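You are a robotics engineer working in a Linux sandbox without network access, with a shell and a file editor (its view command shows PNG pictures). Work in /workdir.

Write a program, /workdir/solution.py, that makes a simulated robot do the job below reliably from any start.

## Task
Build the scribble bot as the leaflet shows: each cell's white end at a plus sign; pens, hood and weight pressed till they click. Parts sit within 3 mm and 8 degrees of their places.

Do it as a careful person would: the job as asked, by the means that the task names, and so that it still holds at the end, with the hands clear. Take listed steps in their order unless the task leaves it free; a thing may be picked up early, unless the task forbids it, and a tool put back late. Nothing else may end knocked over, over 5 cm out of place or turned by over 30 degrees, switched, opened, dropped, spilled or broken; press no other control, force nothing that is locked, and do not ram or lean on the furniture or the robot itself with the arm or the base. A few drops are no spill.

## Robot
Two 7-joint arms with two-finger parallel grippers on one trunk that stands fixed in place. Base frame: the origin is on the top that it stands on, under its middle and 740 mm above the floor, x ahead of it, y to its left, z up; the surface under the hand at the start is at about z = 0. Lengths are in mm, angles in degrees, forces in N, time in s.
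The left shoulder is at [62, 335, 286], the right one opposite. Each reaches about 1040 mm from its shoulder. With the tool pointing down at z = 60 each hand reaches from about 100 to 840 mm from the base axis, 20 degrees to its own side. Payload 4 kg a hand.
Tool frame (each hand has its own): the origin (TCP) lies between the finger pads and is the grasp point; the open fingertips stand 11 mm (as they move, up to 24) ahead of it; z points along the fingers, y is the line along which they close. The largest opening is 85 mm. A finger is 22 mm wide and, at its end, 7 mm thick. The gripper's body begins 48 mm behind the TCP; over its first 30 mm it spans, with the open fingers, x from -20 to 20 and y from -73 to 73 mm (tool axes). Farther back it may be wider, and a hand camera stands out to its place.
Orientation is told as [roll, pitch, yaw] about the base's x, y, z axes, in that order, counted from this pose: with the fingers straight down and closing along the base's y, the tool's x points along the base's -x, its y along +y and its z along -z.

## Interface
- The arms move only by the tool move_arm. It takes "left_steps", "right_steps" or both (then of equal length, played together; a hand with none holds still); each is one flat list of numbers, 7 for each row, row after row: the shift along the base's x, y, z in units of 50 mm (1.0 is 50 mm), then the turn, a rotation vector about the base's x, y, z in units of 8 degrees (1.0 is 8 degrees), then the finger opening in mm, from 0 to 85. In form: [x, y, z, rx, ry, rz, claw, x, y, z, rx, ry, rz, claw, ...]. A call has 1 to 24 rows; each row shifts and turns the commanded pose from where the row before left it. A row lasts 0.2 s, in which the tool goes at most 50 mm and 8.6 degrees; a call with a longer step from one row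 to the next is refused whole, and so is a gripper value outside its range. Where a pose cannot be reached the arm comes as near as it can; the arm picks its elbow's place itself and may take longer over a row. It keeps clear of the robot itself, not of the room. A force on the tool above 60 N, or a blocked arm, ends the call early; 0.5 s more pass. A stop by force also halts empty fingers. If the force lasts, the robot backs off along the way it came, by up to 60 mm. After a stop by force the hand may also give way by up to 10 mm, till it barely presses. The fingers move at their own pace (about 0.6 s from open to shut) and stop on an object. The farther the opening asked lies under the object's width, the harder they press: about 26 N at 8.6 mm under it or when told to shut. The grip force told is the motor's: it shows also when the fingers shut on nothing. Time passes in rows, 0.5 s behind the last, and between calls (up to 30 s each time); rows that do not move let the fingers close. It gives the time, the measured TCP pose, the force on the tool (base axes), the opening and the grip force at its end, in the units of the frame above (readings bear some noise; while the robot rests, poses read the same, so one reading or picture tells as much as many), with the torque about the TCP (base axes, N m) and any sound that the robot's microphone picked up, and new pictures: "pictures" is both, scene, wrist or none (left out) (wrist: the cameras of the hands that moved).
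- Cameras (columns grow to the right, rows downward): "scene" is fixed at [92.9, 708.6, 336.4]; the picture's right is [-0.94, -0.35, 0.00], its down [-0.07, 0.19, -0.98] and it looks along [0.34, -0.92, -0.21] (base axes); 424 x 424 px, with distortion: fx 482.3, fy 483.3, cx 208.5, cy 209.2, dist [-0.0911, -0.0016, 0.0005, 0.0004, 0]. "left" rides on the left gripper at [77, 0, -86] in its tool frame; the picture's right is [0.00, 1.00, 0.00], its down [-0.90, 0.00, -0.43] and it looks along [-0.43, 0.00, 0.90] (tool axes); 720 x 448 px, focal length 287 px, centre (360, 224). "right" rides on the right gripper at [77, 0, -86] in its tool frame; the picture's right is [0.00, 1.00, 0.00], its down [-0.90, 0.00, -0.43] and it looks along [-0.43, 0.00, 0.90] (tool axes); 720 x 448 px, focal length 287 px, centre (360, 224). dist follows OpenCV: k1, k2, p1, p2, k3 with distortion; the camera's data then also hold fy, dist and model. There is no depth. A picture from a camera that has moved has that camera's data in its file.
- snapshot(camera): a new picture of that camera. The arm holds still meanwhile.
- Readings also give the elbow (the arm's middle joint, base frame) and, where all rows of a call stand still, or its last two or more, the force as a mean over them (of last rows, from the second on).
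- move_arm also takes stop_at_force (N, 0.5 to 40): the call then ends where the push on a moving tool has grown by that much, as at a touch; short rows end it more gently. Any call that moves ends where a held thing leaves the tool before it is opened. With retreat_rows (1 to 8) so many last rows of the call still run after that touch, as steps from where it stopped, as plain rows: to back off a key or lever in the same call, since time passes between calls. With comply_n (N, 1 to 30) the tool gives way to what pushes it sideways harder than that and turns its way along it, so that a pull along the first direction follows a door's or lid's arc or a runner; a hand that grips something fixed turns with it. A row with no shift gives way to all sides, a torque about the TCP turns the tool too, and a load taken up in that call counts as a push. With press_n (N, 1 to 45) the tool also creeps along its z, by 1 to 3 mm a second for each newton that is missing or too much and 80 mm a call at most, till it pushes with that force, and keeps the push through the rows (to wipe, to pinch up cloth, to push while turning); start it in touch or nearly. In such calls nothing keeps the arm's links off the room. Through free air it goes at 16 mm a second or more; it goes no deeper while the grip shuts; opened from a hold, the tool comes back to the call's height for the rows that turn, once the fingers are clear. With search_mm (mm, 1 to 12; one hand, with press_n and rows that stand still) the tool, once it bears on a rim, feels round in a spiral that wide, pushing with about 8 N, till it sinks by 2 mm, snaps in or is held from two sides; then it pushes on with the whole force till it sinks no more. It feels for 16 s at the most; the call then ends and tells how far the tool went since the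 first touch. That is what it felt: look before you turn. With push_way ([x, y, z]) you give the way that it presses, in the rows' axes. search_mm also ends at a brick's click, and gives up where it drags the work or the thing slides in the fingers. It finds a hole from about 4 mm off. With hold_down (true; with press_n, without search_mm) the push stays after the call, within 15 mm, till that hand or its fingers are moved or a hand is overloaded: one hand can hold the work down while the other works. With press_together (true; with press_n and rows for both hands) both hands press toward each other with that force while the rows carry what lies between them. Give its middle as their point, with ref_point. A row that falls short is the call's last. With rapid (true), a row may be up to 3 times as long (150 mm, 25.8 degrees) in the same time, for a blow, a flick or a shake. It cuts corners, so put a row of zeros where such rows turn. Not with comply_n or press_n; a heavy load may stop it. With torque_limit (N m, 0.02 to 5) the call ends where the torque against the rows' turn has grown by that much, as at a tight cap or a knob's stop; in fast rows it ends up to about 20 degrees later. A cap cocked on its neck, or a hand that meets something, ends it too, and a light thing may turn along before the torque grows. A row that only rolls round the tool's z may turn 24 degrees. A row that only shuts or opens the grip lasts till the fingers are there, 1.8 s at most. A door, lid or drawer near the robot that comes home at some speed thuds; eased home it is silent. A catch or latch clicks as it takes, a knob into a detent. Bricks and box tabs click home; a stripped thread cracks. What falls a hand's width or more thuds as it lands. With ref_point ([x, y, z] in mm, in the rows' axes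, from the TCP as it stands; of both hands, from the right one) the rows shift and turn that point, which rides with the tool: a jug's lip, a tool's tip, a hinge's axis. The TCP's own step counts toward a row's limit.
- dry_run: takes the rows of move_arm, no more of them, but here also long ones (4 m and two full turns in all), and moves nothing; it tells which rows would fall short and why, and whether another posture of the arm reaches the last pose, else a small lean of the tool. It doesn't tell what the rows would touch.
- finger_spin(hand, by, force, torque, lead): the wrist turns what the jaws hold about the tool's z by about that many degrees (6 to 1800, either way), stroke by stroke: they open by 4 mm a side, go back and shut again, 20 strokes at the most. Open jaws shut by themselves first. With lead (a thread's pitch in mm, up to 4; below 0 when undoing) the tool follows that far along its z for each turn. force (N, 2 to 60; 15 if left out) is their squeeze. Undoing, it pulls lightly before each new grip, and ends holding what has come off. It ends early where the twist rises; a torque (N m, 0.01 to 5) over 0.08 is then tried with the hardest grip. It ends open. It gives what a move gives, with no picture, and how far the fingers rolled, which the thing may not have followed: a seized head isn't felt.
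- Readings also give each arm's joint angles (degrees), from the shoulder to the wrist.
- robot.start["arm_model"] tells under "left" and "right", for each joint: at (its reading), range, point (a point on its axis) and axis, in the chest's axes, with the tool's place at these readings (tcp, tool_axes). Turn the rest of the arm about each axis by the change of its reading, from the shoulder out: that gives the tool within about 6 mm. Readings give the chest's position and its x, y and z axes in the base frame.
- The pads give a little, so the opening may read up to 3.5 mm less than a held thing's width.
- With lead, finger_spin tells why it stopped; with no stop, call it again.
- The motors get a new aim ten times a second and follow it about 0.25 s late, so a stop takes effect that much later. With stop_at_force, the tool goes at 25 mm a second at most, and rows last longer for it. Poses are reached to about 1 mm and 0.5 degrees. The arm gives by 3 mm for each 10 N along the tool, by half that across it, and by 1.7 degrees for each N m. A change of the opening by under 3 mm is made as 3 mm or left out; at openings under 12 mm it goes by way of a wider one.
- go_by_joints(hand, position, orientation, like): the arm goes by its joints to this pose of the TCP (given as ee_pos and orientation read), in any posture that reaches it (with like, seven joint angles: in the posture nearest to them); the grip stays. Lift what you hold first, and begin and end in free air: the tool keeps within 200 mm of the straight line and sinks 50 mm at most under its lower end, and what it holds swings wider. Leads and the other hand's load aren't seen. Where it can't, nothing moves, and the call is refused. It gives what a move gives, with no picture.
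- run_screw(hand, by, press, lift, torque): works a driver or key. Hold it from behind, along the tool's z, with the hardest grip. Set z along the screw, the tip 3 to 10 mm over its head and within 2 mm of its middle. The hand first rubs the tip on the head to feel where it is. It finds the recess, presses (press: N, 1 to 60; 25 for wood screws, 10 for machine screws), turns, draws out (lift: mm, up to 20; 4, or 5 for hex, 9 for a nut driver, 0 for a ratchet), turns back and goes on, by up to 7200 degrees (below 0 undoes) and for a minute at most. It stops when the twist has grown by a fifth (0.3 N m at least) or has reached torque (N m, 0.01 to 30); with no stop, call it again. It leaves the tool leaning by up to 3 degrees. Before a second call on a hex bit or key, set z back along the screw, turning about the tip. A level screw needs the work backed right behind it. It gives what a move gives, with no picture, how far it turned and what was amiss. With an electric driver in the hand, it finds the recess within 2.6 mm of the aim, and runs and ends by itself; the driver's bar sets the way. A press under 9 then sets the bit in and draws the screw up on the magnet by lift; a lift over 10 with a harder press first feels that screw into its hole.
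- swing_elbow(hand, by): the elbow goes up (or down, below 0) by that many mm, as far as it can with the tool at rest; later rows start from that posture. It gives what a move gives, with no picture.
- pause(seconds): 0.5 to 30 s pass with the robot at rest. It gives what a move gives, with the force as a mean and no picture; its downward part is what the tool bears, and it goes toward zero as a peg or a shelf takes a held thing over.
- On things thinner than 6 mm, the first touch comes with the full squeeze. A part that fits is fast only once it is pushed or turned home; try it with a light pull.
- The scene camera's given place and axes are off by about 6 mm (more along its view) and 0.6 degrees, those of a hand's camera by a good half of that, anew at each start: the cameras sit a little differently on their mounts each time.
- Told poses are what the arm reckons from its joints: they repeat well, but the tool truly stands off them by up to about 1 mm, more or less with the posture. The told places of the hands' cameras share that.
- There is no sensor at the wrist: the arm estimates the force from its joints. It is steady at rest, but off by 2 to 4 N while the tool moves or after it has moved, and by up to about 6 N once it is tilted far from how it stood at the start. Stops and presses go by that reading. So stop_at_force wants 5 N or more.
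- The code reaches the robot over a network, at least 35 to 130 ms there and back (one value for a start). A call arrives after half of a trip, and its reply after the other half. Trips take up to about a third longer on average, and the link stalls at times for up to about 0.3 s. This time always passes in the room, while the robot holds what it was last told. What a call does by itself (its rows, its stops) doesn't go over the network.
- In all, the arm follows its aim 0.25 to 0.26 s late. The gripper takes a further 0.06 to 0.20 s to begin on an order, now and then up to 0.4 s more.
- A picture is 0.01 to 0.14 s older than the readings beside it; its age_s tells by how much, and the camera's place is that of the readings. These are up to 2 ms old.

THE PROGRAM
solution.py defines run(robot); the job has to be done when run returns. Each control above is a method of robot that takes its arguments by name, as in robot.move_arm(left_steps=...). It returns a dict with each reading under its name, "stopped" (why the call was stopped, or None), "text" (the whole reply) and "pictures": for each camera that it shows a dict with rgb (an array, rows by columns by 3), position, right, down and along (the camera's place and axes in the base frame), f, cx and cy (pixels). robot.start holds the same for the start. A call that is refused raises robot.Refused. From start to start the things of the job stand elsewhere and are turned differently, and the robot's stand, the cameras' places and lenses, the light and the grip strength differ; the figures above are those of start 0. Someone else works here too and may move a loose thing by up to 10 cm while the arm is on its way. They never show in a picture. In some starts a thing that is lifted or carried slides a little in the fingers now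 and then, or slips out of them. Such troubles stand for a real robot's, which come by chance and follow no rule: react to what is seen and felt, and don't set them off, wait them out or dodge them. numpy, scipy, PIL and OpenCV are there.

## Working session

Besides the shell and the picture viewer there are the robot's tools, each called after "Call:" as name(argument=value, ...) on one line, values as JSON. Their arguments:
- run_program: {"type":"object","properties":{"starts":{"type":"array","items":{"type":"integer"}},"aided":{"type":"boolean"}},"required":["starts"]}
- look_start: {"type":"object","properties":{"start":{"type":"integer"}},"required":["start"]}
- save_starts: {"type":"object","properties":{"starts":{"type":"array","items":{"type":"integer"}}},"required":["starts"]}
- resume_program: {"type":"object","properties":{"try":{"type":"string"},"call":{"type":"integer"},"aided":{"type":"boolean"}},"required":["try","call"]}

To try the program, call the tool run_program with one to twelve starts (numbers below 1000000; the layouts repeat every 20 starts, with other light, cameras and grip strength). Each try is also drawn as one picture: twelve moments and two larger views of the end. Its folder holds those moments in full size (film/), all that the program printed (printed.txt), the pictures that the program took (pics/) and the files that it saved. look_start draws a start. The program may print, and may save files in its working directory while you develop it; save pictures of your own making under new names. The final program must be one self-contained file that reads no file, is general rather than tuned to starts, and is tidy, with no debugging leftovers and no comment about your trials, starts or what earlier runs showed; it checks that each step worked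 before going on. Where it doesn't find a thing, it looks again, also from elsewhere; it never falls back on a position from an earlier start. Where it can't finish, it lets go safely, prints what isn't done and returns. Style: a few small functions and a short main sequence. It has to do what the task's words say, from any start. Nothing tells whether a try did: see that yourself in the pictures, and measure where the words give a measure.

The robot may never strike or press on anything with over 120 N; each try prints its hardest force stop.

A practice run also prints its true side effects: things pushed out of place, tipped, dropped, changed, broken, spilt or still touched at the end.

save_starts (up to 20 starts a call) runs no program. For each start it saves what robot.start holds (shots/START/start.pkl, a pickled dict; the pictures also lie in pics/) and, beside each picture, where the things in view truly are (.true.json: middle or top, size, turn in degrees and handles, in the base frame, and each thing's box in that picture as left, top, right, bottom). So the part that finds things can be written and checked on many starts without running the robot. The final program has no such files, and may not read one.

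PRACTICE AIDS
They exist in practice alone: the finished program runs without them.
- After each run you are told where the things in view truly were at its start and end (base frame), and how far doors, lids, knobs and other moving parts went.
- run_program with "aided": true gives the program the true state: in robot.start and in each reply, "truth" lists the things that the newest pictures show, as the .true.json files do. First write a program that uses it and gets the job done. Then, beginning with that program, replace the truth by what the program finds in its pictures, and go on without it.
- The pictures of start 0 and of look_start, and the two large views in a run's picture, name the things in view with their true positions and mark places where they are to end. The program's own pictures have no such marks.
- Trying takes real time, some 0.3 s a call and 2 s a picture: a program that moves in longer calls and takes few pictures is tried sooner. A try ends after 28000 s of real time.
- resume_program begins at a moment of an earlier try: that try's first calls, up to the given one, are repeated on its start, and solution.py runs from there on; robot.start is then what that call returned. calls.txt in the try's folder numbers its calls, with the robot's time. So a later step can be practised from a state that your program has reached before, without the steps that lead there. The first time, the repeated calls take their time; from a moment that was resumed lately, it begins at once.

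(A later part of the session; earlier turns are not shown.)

```bash
cd /workdir; cat > mo.py <<'E'
import sys,cv2,numpy as np
# mo.py out cols scale file[:x0,y0,x1,y1][@r] ...
out,cols,sc=sys.argv[1],int(sys.argv[2]),float(sys.argv[3]); ims=[]
for a in sys.argv[4:]:
    r=a.endswith('@r'); a=a[:-2] if r else a
    f,_,c=a.partition(':'); im=cv2.imread(f)
    if c: x0,y0,x1,y1=map(int,c.split(',')); im=im[y0:y1,x0:x1]
    if r: im=im[::-1,::-1]
    im=cv2.resize(im,None,fx=sc,fy=sc,interpolation=cv2.INTER_CUBIC if sc>1 else cv2.INTER_AREA)
    cv2.putText(im,f.split('/')[-1][:-4],(3,12),0,.45,(0,255,255),1); ims.append(im)
h=max(i.shape[0] for i in ims); w=max(i.shape[1] for i in ims)
ims=[np.pad(i,((0,h-i.shape[0]),(0,w-i.shape[1]),(0,0))) for i in ims]
while len(ims)%cols: ims.append(ims[0]*0)
cv2.imwrite(out,np.vstack([np.hstack(ims[i:i+cols]) for i in range(0,len(ims),cols)]))
E
R=runs/003_start0; python3 mo.py v/a.png 2 1.3 $R/leaf0.png:80,0,640,340@r $R/leaf2.png:80,0,640,340@r $R/leaf5.png:80,0,640,340@r $R/leaf3.png:80,0,640,340@r
```

```text
(no output)
```

View /workdir/v/a.png

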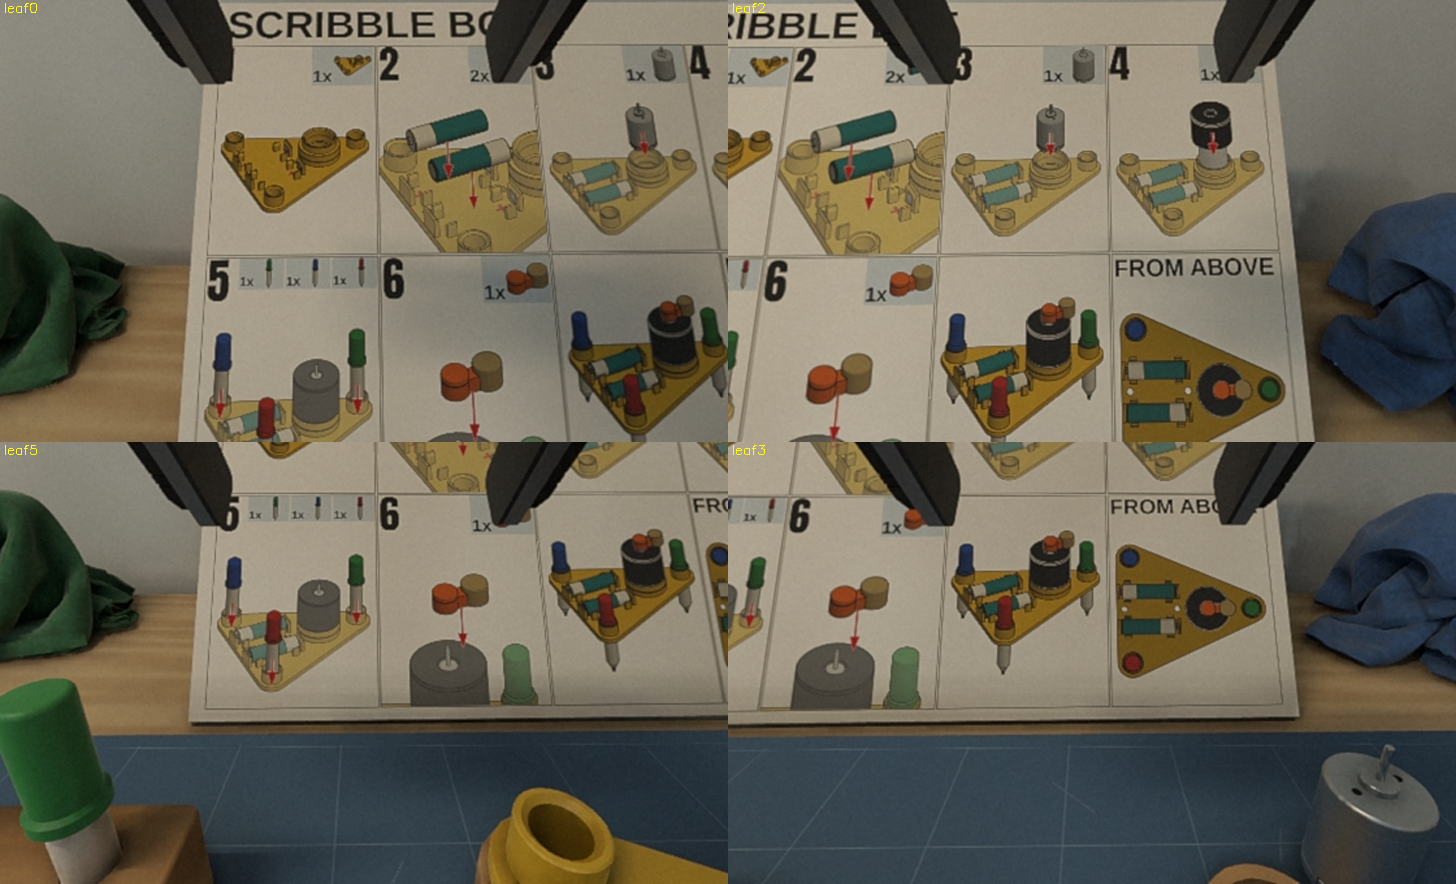

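```bash
cd /workdir; R=runs/003_start0; python3 mo.py v/a.png 2 2 $R/deck0.png:180,0,560,260 $R/deck1.png:180,20,560,280 $R/deck2.png:180,0,560,260 $R/deck3.png:180,0,560,260; python3 mo.py v/b.png 4 1.6 $R/cell0.png:240,30,480,270 $R/pens0.png:240,30,480,270 $R/motor0.png:240,30,480,270 $R/motor1.png:240,30,480,270 $R/hood0.png:240,30,480,270 $R/hood1.png:240,30,480,270 $R/weight0.png:240,30,480,270 $R/weight1.png:240,30,480,270
```

```text
(no output)
```

View /workdir/v/a.png

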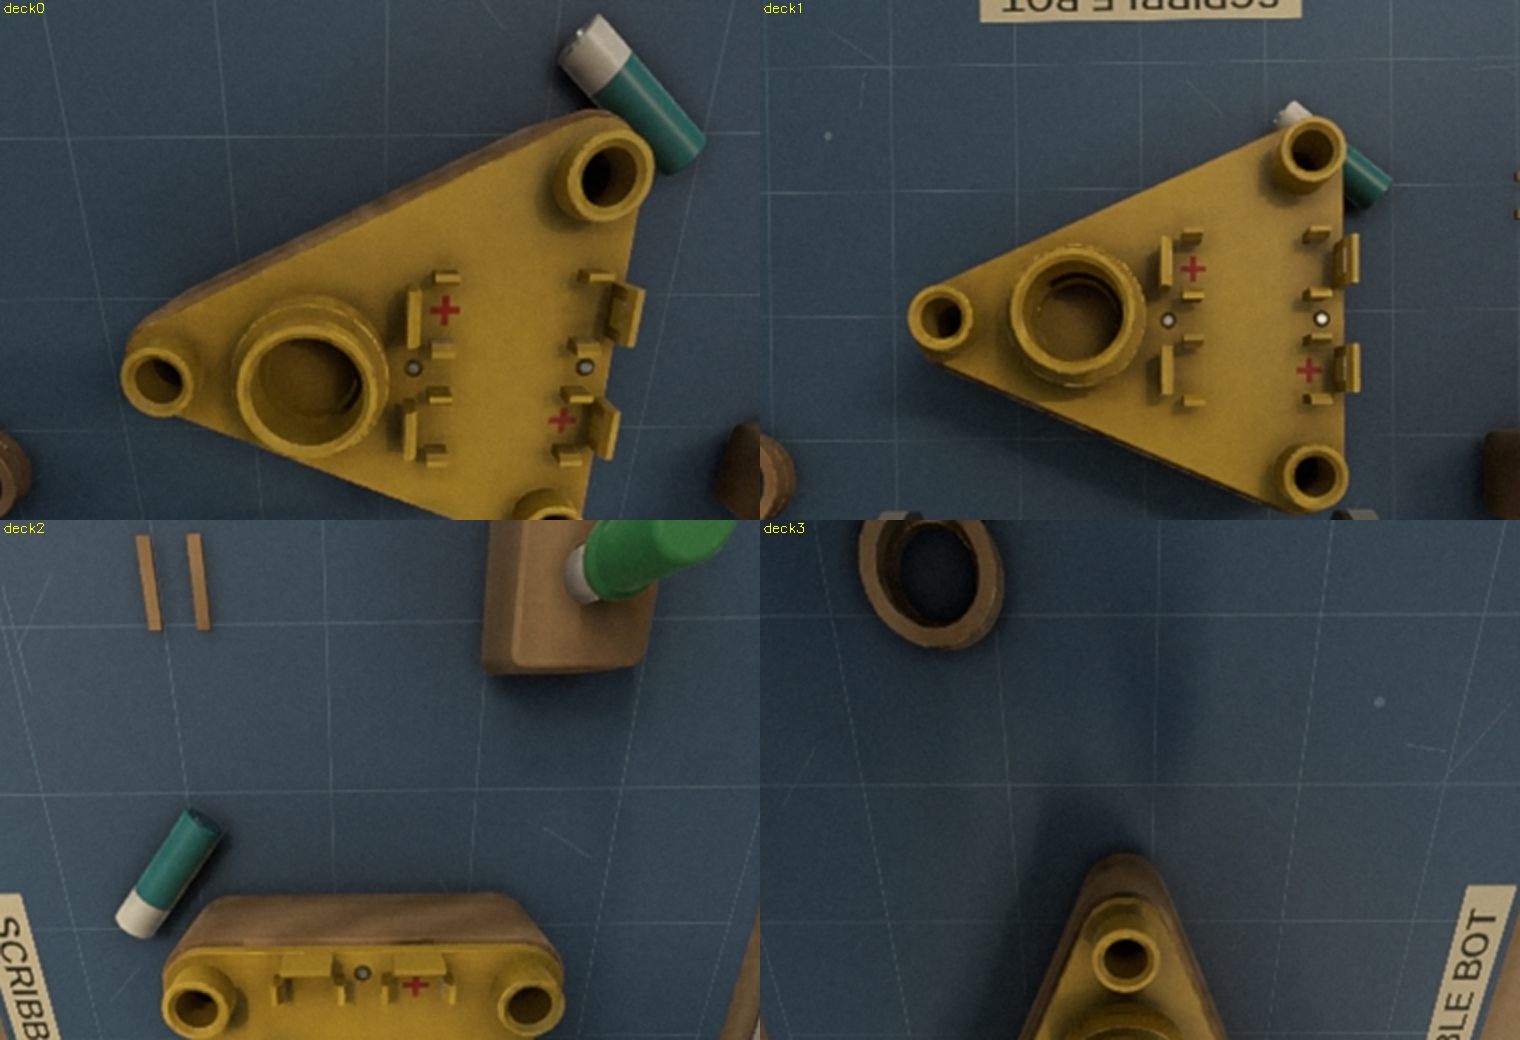

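View /workdir/v/b.png

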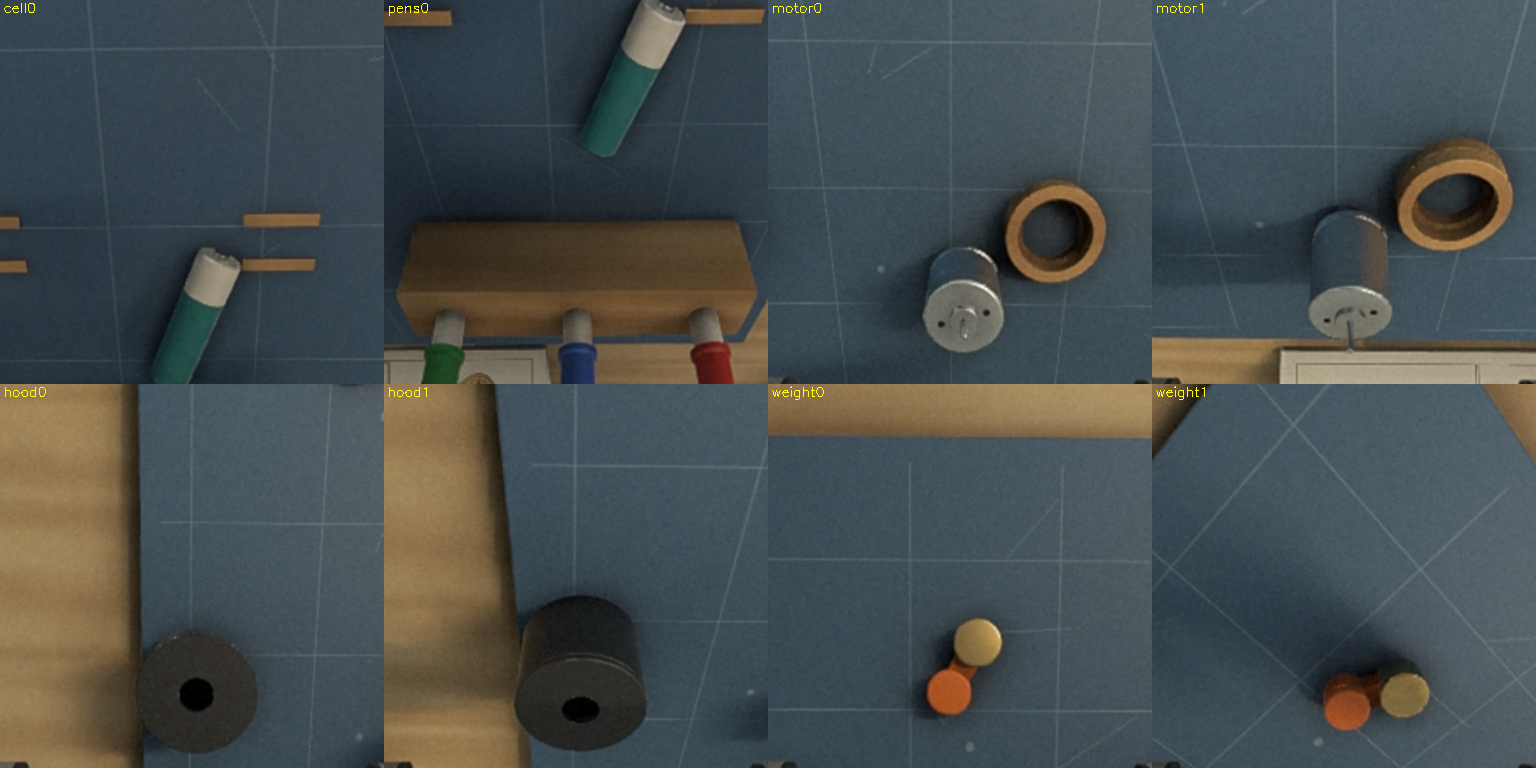

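```bash
cd /workdir
cat > dev0.py <<'E'
import numpy as np, cv2, json, pickle, time
from scipy.spatial.transform import Rotation as Ro
np.set_printoptions(suppress=True,precision=2)
R0=np.diag([-1.,1,-1])
def rot(r=0,p=0,y=0): return Ro.from_euler('xyz',[r,p,y],degrees=True).as_matrix()@R0
def tip(w): return np.sqrt(57.5**2-(37-(85.4-w)/2)**2)-33
class Arm:
    def __init__(s,robot,h):
        s.r=robot; s.h=h; s.take(robot.start); s.g=min(85.,s.w)
    def take(s,d):
        s.d=d; s.p=np.array(d[s.h+'_ee_pos']); s.R=rot(*d[s.h+'_orientation']); s.F=np.array(d[s.h+'_wrist_force']); s.w=d[s.h+'_grip_width']
    def log(s,d,tag=''):
        extra=[l for l in d['text'].split('\n') if not l.startswith(('left_','right_','chest','t:','pictures','left joints','right joints'))]
        print(f"{s.h[0]} t={d['t']} {tag} at {s.p} {d[s.h+'_orientation']} F {s.F} w {s.w} gf {d[s.h+'_grip_force']} {d['stopped'] or ''} {extra or ''}")
    def rel(s,dp=(0,0,0),dr=(0,0,0),g=None,step=45,n=1,tag='',**kw):
        if g is not None: s.g=g
        dp=np.array(dp,float); dr=np.array(dr,float)
        n=int(max(n,np.ceil(np.linalg.norm(dp)/step),np.ceil(np.linalg.norm(dr)/8)))
        row=[float(v) for v in [*(dp/n/50),*(dr/n/8),s.g]]
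        while n>0:
            k=min(n,24); n-=k
            d=s.r.move_arm(**{s.h+'_steps':row*k},**kw); s.take(d)
            if d['stopped'] or 'out of reach' in d['text']: break
        s.log(d,tag or f'rel {dp}')
        return d
    def go(s,p=None,R=None,fix=0,**kw):
        p=s.p if p is None else np.array(p,float); R=s.R if R is None else R
        for i in range(1+fix):
            dr=np.degrees(Ro.from_matrix(R@s.R.T).as_rotvec())
            if i and np.linalg.norm(p-s.p)<.25 and np.linalg.norm(dr)<.2: break
            d=s.rel(p-s.p,dr,tag=f'want {p}',**kw)
        return d
    def look(s,at,dist,R,**kw):
        # camera centre ray (a bit above the middle) on at
        ray=np.array([-.30,0,.954]); s.go(np.array(at)-R@(np.array([77,0,-87])+dist*ray),R,**kw)
    def shot(s,name,cam=None):
        cam=cam or s.h
        d=s.r.snapshot(camera=cam); P=d['pictures'][cam]
        cv2.imwrite(name+'.png',P['rgb'][...,::-1]); pickle.dump({'pic':P,'d':{k:v for k,v in d.items() if k!='pictures'},'h':cam},open(name+'.pkl','wb'))
        return P
E
cat dev0.py > solution.py; cat >> solution.py <<'E'
def run(robot):
    L=Arm(robot,'left'); Rr=Arm(robot,'right')
    print(robot.dry_run(left_steps=[0,0,-4,0,0,0,85, -5,4,0,0,0,0,85, 0,0,0,0,0,-15,85]))
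    Rr.go([400,-450,330])
    D=[330,-57,70]
    k=0
    for yaw,pitch,dist in [(0,0,200),(0,25,190),(-60,10,200),(0,-25,200),(60,10,200),(120,0,200),(180,15,220),(90,-35,200),(45,15,300)]:
        L.look(D,dist,rot(0,pitch,yaw),fix=2); L.shot(f'L{k}'); k+=1
    L.go([330,60,220],rot(0,0,0))
    L.look([385,160,70],190,rot(0,-40,-60)); L.shot('pens0')
    L.go([330,60,220],rot(0,0,0))
    L.look([385,160,70],190,rot(0,10,0)); L.shot('pens1')
    L.look([385,160,70],190,rot(0,-20,0)); L.shot('pens2')
    L.go([330,120,200],rot(0,0,0))
    L.look([300,177,19],160,rot(0,0,0)); L.shot('cell0')
    L.look([300,177,19],160,rot(0,0,70)); L.shot('cell1')
    L.go([400,300,300],rot(0,0,0))
    k=0
    for yaw,pitch,dist in [(0,0,200),(0,25,190),(40,10,200),(0,-25,200),(-60,10,200),(-120,0,200),(-180,15,220),(-90,-20,200),(-45,15,300)]:
        Rr.look(D,dist,rot(0,pitch,yaw),fix=2); Rr.shot(f'R{k}'); k+=1
    for name,at in [('motor',[405,-245,50]),('hood',[380,-348,35]),('weight',[255,-282,18])]:
        for k,(yaw,pitch) in enumerate([(0,15),(-90,0),(-120,-30)]):
            Rr.look(at,165,rot(0,pitch,yaw)); Rr.shot(f'{name}{k}')
        Rr.go(Rr.p+[0,0,100],rot(0,0,-30))
    # the right gripper seen by the left camera
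    Rr.go([350,-100,280],rot(0,0,-90),g=20)
    L.go([350,130,300],rot(0,-60,-90)); L.shot('grip0')
    Rr.rel(g=60,n=3); L.shot('grip1')
    Rr.go([350,-100,280],rot(0,0,0),g=20); L.shot('grip2')
    Rr.go([350,-100,280],rot(0,0,-180),g=20); L.shot('grip3')
    Rr.go([350,-300,330],rot(0,0,-90),g=20)
    L.go([300,130,300],rot(0,0,90)); L.go([250,60,250],rot(0,-20,180)); L.shot('trunk0')
E
```

```text
(no output)
```

Call:
run_program(starts=[0], aided=true)

```text
start 0: the program ran to its end; ended at 148 s after 122 calls; force stops 0; side effects: none; picture: runs/004_start0/film.png
truly, at the start (base frame, mm): round cell middle [300.0, 177.0, 19.0], turned 159.0 degrees; round cell middle [261.0, 22.0, 19.0], turned -129.0 degrees; shaker motor middle [405.0, -245.0, 41.0], turned -164.0 degrees; red felt pen middle [385.0, 215.0, 57.0], turned -90.0 degrees; blue felt pen middle [385.0, 160.0, 57.0], turned -90.0 degrees; green felt pen middle [385.0, 105.0, 57.0], turned -90.0 degrees; motor hood middle [380.0, -348.0, 29.0], turned 31.0 degrees; wobble weight middle [255.0, -282.0, 18.0], turned 150.0 degrees; bot deck middle [330.0, -57.0, 71.0], turned -90.0 degrees; bot leaflet middle [595.0, -71.0, 133.0], turned -90.0 degrees; blue club t-shirt middle [620.0, -462.0, 37.0], its own corners (two of the hem, then the upper outer ends) [[633.0, -529.0, 2.0], [602.0, -485.0, 2.0], [611.0, -352.0, 1.0], [684.0, -476.0, 5.0]], the middle of its top edge [627.0, -425.0, 56.0], 17% lying open; blue project board middle [330.0, -50.0, 31.0], turned -90.0 degrees
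truly, at the end (base frame, mm): round cell middle [300.0, 177.0, 19.0], turned 159.0 degrees; round cell middle [261.0, 22.0, 19.0], turned -129.0 degrees; shaker motor middle [405.0, -245.0, 41.0], turned -164.0 degrees; red felt pen middle [385.0, 215.0, 57.0], turned -90.0 degrees; motor hood middle [322.0, -316.0, 29.0], turned 28.0 degrees; wobble weight middle [255.0, -282.0, 18.0], turned 150.0 degrees; bot deck middle [330.0, -57.0, 71.0], turned -90.0 degrees; blue project board middle [330.0, -50.0, 31.0], turned -90.0 degrees; bot leaflet middle [595.0, -71.0, 133.0], turned -90.0 degrees; blue club t-shirt middle [620.0, -462.0, 37.0], its own corners (two of the hem, then the upper outer ends) [[633.0, -529.0, 2.0], [602.0, -485.0, 2.0], [611.0, -352.0, 1.0], [684.0, -476.0, 5.0]], the middle of its top edge [627.0, -425.0, 56.0], 17% lying open
 -235.8  125.7] [0.3, -30.3, -120.1] F [-0.1  1.   1.1] w 85.2 gf 0.1  
r t=105.3 want [ 411.2 -235.8  225.7] at [ 410.9 -235.4  224.7] [0.0, -0.2, -29.8] F [-0.8  0.8  0.3] w 85.2 gf 0.1  
r t=106.9 want [ 424.79 -348.     95.89] at [ 425.2 -348.6   95.1] [-0.1, 15.3, 0.0] F [-1.2  1.1  1.3] w 85.2 gf 0.2  
r t=110.0 want [ 380.   -375.5   105.41] at [ 379.2 -374.   106.6] [0.0, 0.1, -90.3] F [-0.2  1.8  1.6] w 85.2 gf 0.0  
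r t=111.9 want [ 385.69 -338.14  109.73] at [ 386.2 -339.   109.2] [0.1, -30.1, -120.0] F [-0.4  3.2  0.8] w 85.2 gf 0.2  
r t=115.0 want [ 386.2 -339.   209.2] at [ 386.  -338.6  209.5] [0.0, -0.1, -29.5] F [-1.  -0.5  0.6] w 85.2 gf 0.0  
r t=116.6 want [ 299.79 -282.     78.89] at [ 299.5 -281.8   78.6] [-0.4, 15.2, 0.1] F [-1.   2.8  1.4] w 85.2 gf 0.1  
r t=121.5 want [ 255.   -309.5    88.41] at [ 260.3 -306.8   87.1] [-1.2, 1.3, -81.6] F [0.  1.6 1.2] w 85.2 gf 0.1  ['right hand out of reach, approached as far as the arm can: row 12 (row 12: joint 4 at its end (1 is at the shoulder); short by 4.0 mm and 6.0 degrees)']
r t=123.7 want [ 260.69 -272.14   92.73] at [ 261.  -271.3   93.5] [0.1, -30.2, -119.8] F [-0.5  1.1  2.1] w 85.2 gf 0.0  
r t=126.8 want [ 261.  -271.3  193.5] at [ 261.8 -272.6  193. ] [0.2, -0.4, -29.9] F [-0.4  1.9  2.1] w 85.2 gf 0.0  
r t=128.9 want [ 350. -100.  280.] at [349.4 -99.1 279.7] [-0.5, 0.4, -90.2] F [-1.3 -0.2  0.5] w 20.0 gf 0.0  
l t=132.4 want [350. 130. 300.] at [350.3 129.4 301.3] [0.2, -60.5, -90.3] F [ 1.  -2.3  2. ] w 85.2 gf 0.0  
r t=134.1 rel [0. 0. 0.] at [349.3 -99.2 279.7] [-0.4, 0.5, -90.0] F [-1.2 -0.4  0.8] w 60.1 gf 0.0  
r t=137.2 want [ 350. -100.  280.] at [ 350.  -100.2  280.3] [0.5, -0.1, -0.1] F [0.6 1.8 1. ] w 20.0 gf 0.0  
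r t=142.5 want [ 350. -100.  280.] at [ 349.9 -100.3  280.2] [-0.2, 0.0, -179.9] F [-0.7  1.1  1.9] w 20.0 gf 0.1  
r t=145.7 want [ 350. -300.  330.] at [ 350.5 -299.8  330.9] [-0.1, -0.2, -89.9] F [0.9 1.  1.5] w 20.0 gf 0.0  
l t=147.2 want [300. 130. 300.] at [344.5 129.1 301.4] [13.5, -58.8, -112.8] F [ 2.5 -3.2  0.8] w 85.2 gf 0.0  ['left hand out of reach, approached as far as the arm can: row 3 (row 3: joint 3, 7 at its end (1 is at the shoulder); short by 1.0 mm and 8.0 degrees)']
l t=148.0 want [250.  60. 250.] at [341.9 126.9 301.4] [13.1, -57.8, -113.7] F [ 2.1 -3.3  1.2] w 85.2 gf 0.1  ['left hand out of reach, approached as far as the arm can: row 1 (row 1: joint 3, 7 at its end (1 is at the shoulder); short by 8.0 mm and 6.0 degrees)']
```

```bash
cd /workdir; R=runs/004_start0; head -1 $R/printed.txt | cut -c1-1500;  sed -n 2,24p $R/printed.txt | cut -c1-130; python3 mo.py v/a.png 3 .72 $R/grip0.png@r $R/grip1.png@r $R/grip2.png@r $R/grip3.png@r $R/L7.png $R/L6.png $R/pens0.png $R/hood1.png $R/hood2.png
```

```text
{'stopped': None, 'text': "left hand would fall short: row 2, 3 (row 2: the arm would meet the robot's body; short by 74.0 mm and 0.0 degrees; no clear posture reaches the last pose from here)", 'left hand would fall short': "row 2, 3 (row 2: the arm would meet the robot's body; short by 74.0 mm and 0.0 degrees; no clear posture reaches the last pose from here)", 'truth': [{'name': 'round cell', 'centre': [300.0, 177.0, 19.0], 'size': [50.0, 14.0, 14.0], 'yaw': 159.0, 'tilt': 0, 'foot_top_z': [12.0, 26.0]}, {'name': 'round cell', 'centre': [261.0, 22.0, 19.0], 'size': [50.0, 14.0, 14.0], 'yaw': -129.0, 'tilt': 0, 'foot_top_z': [12.0, 26.0]}, {'name': 'shaker motor', 'centre': [405.0, -245.0, 41.0], 'size': [28.0, 28.0, 57.0], 'yaw': -164.0, 'tilt':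 0, 'foot_top_z': [12.0, 70.0]}, {'name': 'red felt pen', 'centre': [385.0, 215.0, 57.0], 'size': [16.0, 16.0, 90.0], 'yaw': -90.0, 'tilt': 0, 'foot_top_z': [12.0, 102.0]}, {'name': 'blue felt pen', 'centre': [385.0, 160.0, 57.0], 'size': [16.0, 16.0, 90.0], 'yaw': -90.0, 'tilt': 0, 'foot_top_z': [12.0, 102.0]}, {'name': 'green felt pen', 'centre': [385.0, 105.0, 57.0], 'size': [16.0, 16.0, 90.0], 'yaw': -90.0, 'tilt': 0, 'foot_top_z': [12.0, 102.0]}, {'name': 'motor hood', 'centre': [380.0, -348.0, 29.0], 'size': [41.0, 41.0, 33.0], 'yaw': 31.0, 'tilt': 0, 'foot_top_z': [12.0, 45.0]}, {'name': 'wobble weight', 'centre': [255.0, -282.0, 18.0], 'size': [32.0, 15.0, 12.0], 'yaw': 150.0, 'tilt': 0, 'foot_top_z': [12.0, 24.0]}, {'name':
r t=1.5 want [ 400. -450.  330.] at [ 399.6 -450.7  329.7] [0.3, -0.2, 0.1] F [0.3 2.9 0.6] w 85.2 gf 0.1  
l t=4.0 want [347.  -57.  173.8] at [347.6 -56.9 174.3] [0.0, 0.0, 0.1] F [ 0.8  0.1 -0.7] w 85.2 gf 0.0  
l t=5.6 want [347.  -57.  173.8] at [346.4 -57.2 173. ] [0.0, 0.0, 0.1] F [ 0.8  0.4 -0.8] w 85.2 gf 0.1  
l t=6.4 want [347.  -57.  173.8] at [347.5 -56.8 174.2] [0.0, 0.0, -0.5] F [ 0.5 -0.2  0.4] w 85.2 gf 0.0  
l t=7.9 want [387.96 -57.   146.98] at [387.9 -57.7 147. ] [0.1, 25.2, 0.1] F [ 0.5  0.8 -0.6] w 85.2 gf 0.1  
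l t=8.7 want [387.96 -57.   146.98] at [388.2 -56.4 146.6] [0.2, 25.1, 0.2] F [ 0.5  0.7 -0.6] w 85.2 gf 0.0  
l t=9.5 want [387.96 -57.   146.98] at [387.6 -57.6 146.7] [-0.3, 24.9, 0.0] F [ 0.6  0.7 -0.6] w 85.2 gf 0.1  
l t=11.8 want [347.38 -87.11 169.27] at [347.7 -86.9 169.7] [0.2, 9.8, -60.1] F [ 0.7  1.4 -1.6] w 85.2 gf 0.0  
l t=12.6 want [347.38 -87.11 169.27] at [347.  -86.9 169.7] [0.2, 9.8, -59.9] F [ 1.1  0.9 -1.4] w 85.2 gf 0.0  
l t=13.3 want [347.38 -87.11 169.27] at [347.7 -87.4 168.7] [-0.2, 10.3, -60.0] F [ 0.9  0.5 -1.4] w 85.2 gf 0.0  
l t=16.0 want [301.54 -57.   171.26] at [302. -57. 172.] [-0.1, -25.1, -0.1] F [ 0.2 -1.3  0.6] w 85.2 gf 0.1  
l t=16.8 want [301.54 -57.   171.26] at [301.5 -56.1 170.7] [0.0, -25.1, -0.2] F [ 0.1 -1.4  0.9] w 85.2 gf 0.0  
l t=17.6 want [301.54 -57.   171.26] at [301.  -57.6 170.8] [0.0, -25.1, 0.3] F [ 0.2 -1.4  1. ] w 85.2 gf 0.1  
l t=20.1 want [347.38 -26.89 169.27] at [348.4 -27.8 169.1] [0.1, 10.3, 60.0] F [0.9 0.5 0.6] w 85.2 gf 0.1  
l t=20.9 want [347.38 -26.89 169.27] at [346.7 -26.  170. ] [0.0, 10.3, 59.9] F [ 1.3 -0.4  0. ] w 85.2 gf 0.1  
l t=21.7 want [347.38 -26.89 169.27] at [347.9 -27.2 169. ] [0.1, 9.6, 59.9] F [ 1.3 -0.8  0.1] w 85.2 gf 0.0  
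l t=24.0 want [321.5  -42.28 173.8 ] at [321.  -42.2 173.8] [0.0, 0.2, 120.3] F [ 0.4  0.1 -0.1] w 85.2 gf 0.0  
l t=24.8 want [321.5  -42.28 173.8 ] at [322.  -42.  173.5] [-0.1, -0.3, 119.8] F [ 0.4 -1.2 -1.2] w 85.2 gf 0.1  
l t=25.6 want [321.5  -42.28 173.8 ] at [320.9 -42.4 174.4] [0.0, 0.1, 119.8] F [ 1.4 -0.3 -0.9] w 85.2 gf 0.1  
l t=27.9 want [287.57 -57.   185.85] at [287.4 -57.5 184.9] [0.1, 15.1, -179.6] F [ 0.4 -0.6  0.1] w 85.2 gf 0.1  
l t=28.7 want [287.57 -57.   185.85] at [288.5 -57.  186.1] [0.0, 15.0, -179.8] F [ 0.8 -0.4 -0.1] w 85.2 gf 0.0  
l t=29.5 want [287.57 -57.   185.85] at [287.1 -56.6 186.2] [0.0, 15.0, 179.7] F [ 1.  -0.8  0.2] w 85.2 gf 0.0  
l t=32.8 want [ 330.   -102.61  164.78] at [ 330.6 -102.5  164.5] [0.1, -35.1, 90.0] F [-0.8  2.3 -1.2] w 85.2 gf 0.0  
```

View /workdir/v/a.png

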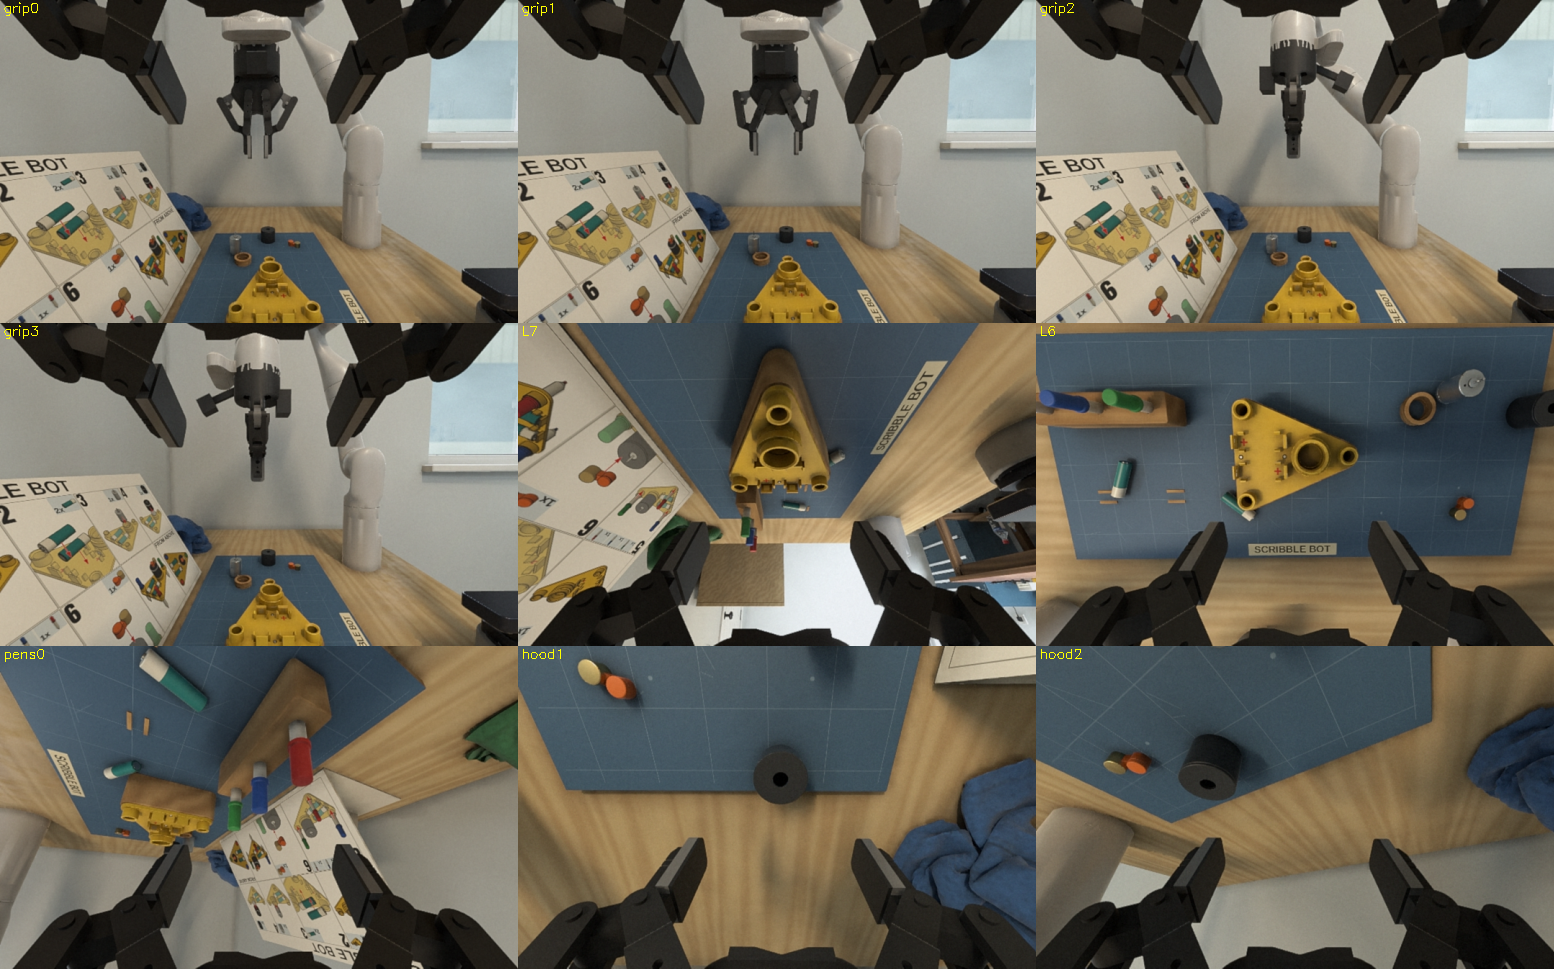

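```bash
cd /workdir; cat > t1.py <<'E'
from dev0 import *
import glob
for f in sorted(glob.glob('runs/004_start0/[LR]?.pkl')):
    D=pickle.load(open(f,'rb')); h=D['h']; d=D['d']; P=D['pic']
    R=rot(*d[h+'_orientation']); C=np.array([P['right'],P['down'],P['along']]).T
    print(f[-6:-4],d[h+'_ee_pos'],d[h+'_orientation'],R.T@(P['position']-d[h+'_ee_pos']),Ro.from_matrix(R.T@C).as_euler('xyz',degrees=True),P['age_s'])
E
python3 t1.py; R=runs/004_start0; python3 mo.py v/a.png 4 2.4 $R/grip0.png:290,220,430,448@r $R/grip1.png:290,220,430,448@r $R/grip2.png:270,220,430,448@r $R/grip3.png:290,220,450,448@r
```

```text
Traceback (most recent call last):
  File "/workdir/t1.py", line 5, in <module>
    R=rot(*d[h+'_orientation']); C=np.array([P['right'],P['down'],P['along']]).T
           ~^^^^^^^^^^^^^^^^^^
KeyError: 'left_orientation'
```

View /workdir/v/a.png

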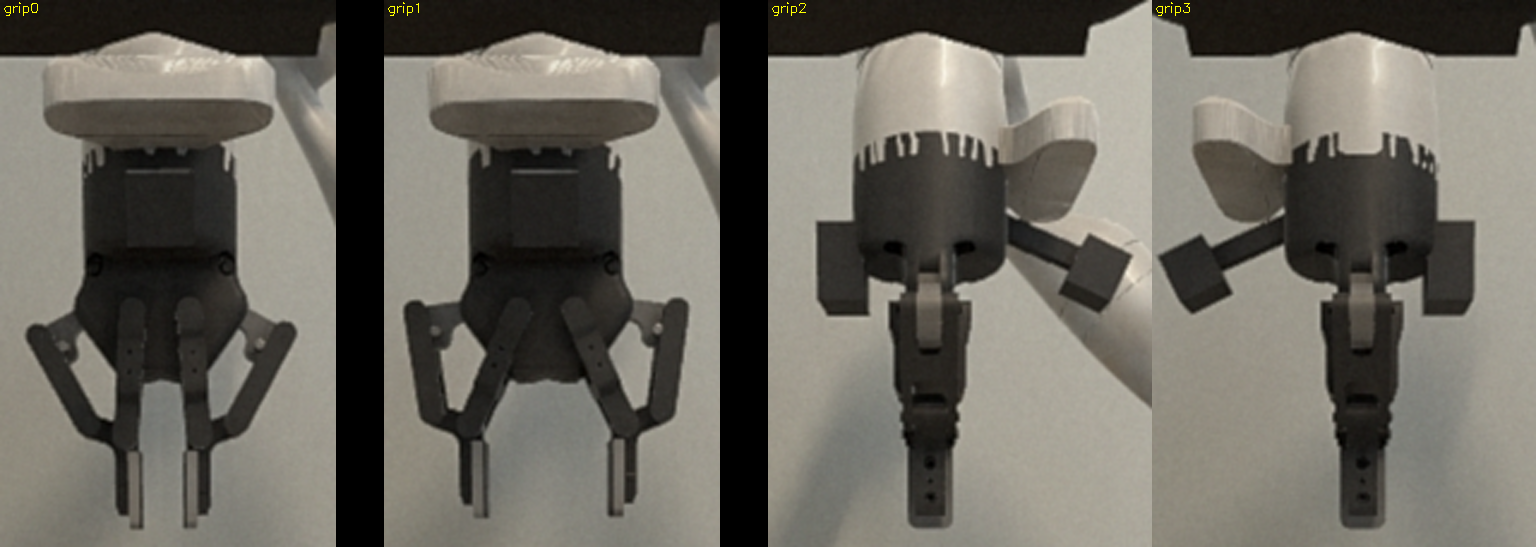

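```bash
cd /workdir; cat > t1.py <<'E'
from dev0 import *
import glob,re
L=[l for l in open('runs/004_start0/printed.txt') if ' at [' in l]
rd=[]
for l in L:
    m=re.search(r' at \[(.*?)\] \[(.*?)\]',l); rd.append((l[0],np.array(m[1].split(),float),np.array(m[2].split(','),float)))
for f in sorted(glob.glob('runs/004_start0/[LR]?.pkl')):
    D=pickle.load(open(f,'rb')); h=D['h']; d=D['d']; P=D['pic']
    C=np.array([P['right'],P['down'],P['along']]).T
    c=[(np.linalg.norm(P['position']-p-rot(*o)@[77,0,-87]),i) for i,(a,p,o) in enumerate(rd) if a==h[0]]
    i=max(i for e,i in c if e<5); _,p,o=rd[i]; R=rot(*o)
    print(f[-6:-4],p,o,R.T@(P['position']-p),Ro.from_matrix(R.T@C).as_euler('xyz',degrees=True),P['age_s'])
print(d.keys(),d['text'])
E
python3 t1.py
```

```text
L0 [347.5 -56.8 174.2] [ 0.   0.  -0.5] [ 76.51   0.83 -87.2 ] [-25.53   0.02  89.99] 0.02
L1 [387.6 -57.6 146.7] [-0.3 24.9  0. ] [ 76.98   1.14 -86.98] [-25.49   0.03  90.05] 0.025
L2 [347.7 -87.4 168.7] [ -0.2  10.3 -60. ] [ 77.7    0.8  -86.91] [-25.52   0.05  90.05] 0.032
L3 [301.  -57.6 170.8] [  0.  -25.1   0.3] [ 76.12   0.95 -86.9 ] [-25.49   0.02  90.05] 0.045
L4 [347.9 -27.2 169. ] [ 0.1  9.6 59.9] [ 75.92   0.19 -86.96] [-25.55  -0.02  90.09] 0.042
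L5 [320.9 -42.4 174.4] [  0.    0.1 119.8] [ 75.89  -0.65 -87.07] [-25.44  -0.05  90.01] 0.048
L6 [287.1 -56.6 186.2] [  0.   15.  179.7] [ 77.07  -0.97 -87.12] [-25.41   0.02  90.03] 0.044
L7 [ 330.  -102.5  165. ] [ -0.1 -35.   89.7] [ 75.26  -0.33 -86.39] [-25.5   -0.03  90.01] 0.042
L8 [357.8 -29.7 266. ] [-0.1 14.9 45. ] [ 76.37   0.77 -87.09] [-25.56   0.04  90.07] 0.032
R0 [347.  -57.  173.7] [ 0.1  0.1 -0.1] [ 77.15  -0.28 -87.07] [-25.58  -0.01  90.05] 0.031
R1 [388.2 -56.9 147.5] [ 0.4 25.  -0.1] [ 77.43  -0.45 -87.26] [-25.5   -0.    89.99] 0.026
R2 [356.8 -35.  169.7] [ 0.   9.9 39.9] [ 77.14  -0.12 -87.34] [-25.51  -0.02  90.04] 0.031
R3 [301.4 -56.1 170.7] [ -0.1 -25.3   0.1] [ 76.49  -0.67 -87.15] [-25.43   0.03  90.03] 0.031
R4 [347.8 -86.8 169.6] [ -0.4  10.1 -60.1] [ 76.81  -0.19 -87.28] [-25.52  -0.02  89.97] 0.028
R5 [321.4 -72.  173.7] [   0.    -0.1 -120.3] [ 76.84  -0.05 -87.53] [-25.47   0.05  90.06] 0.024
R6 [287.8 -57.2 185.2] [ -0.2  14.9 179.6] [ 77.12   0.03 -87.2 ] [-25.43   0.03  90.01] 0.03
R7 [330.  -37.4 173.7] [ -0.2 -20.  -89.9] [ 76.38  -0.03 -87.5 ] [-25.46   0.    90.1 ] 0.038
R8 [357.6 -84.4 266.5] [  0.2  15.  -44.6] [ 76.67  -0.33 -87.23] [-25.51   0.1   90.05] 0.035
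dict_keys(['stopped', 'text', 'taken', 'truth']) taken
```

```bash
cd /workdir; cat > geo.py <<'E'
from dev0 import *
import glob,re
from scipy.ndimage import map_coordinates
def load(f):
    D=pickle.load(open(f,'rb')); P=D['pic']
    return dict(rgb=P['rgb'],o=np.array(P['position']),C=np.array([P['right'],P['down'],P['along']]).T,f=P['f'],h=D['h'],name=f.split('/')[-1][:-4],D=D)
def proj(v,X):
    q=(np.asarray(X,float)-v['o'])@v['C']; return q[...,:2]/q[...,2:]*v['f']+[360,224]
def ortho(v,c,z,half=80,s=5):
    a=np.arange(-half,half,1/s); X,Y=np.meshgrid(c[0]+a,c[1]+a,indexing='ij')
    u=proj(v,np.stack([X,Y,X*0+z],-1)).astype('f4')
    return cv2.remap(v['rgb'],u[...,0],u[...,1],cv2.INTER_CUBIC)
E
cat > t1.py <<'E'
from geo import *
v=load('runs/004_start0/L1.pkl')
ims=[]
for z in (62,):
    im=ortho(v,(330,-50),z,80,6)[...,::-1].copy()
    for k in range(0,160,10):
        cv2.line(im,(k*6,0),(k*6,12),(255,255,255)); cv2.putText(im,str(k-80),(k*6-8,25),0,.4,(255,255,255))
        cv2.line(im,(0,k*6),(12,k*6),(255,255,255)); cv2.putText(im,str(k-80),(14,k*6+4),0,.4,(255,255,255))
    ims.append(im)
v=load('runs/004_start0/L3.pkl'); im=cv2.resize(v['rgb'][20:230,255:465,::-1],(960,960),interpolation=cv2.INTER_CUBIC)
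cv2.imwrite('v/a.png',np.hstack(ims+[im])[80:880])
E
python3 t1.py
```

```text
(no output)
```

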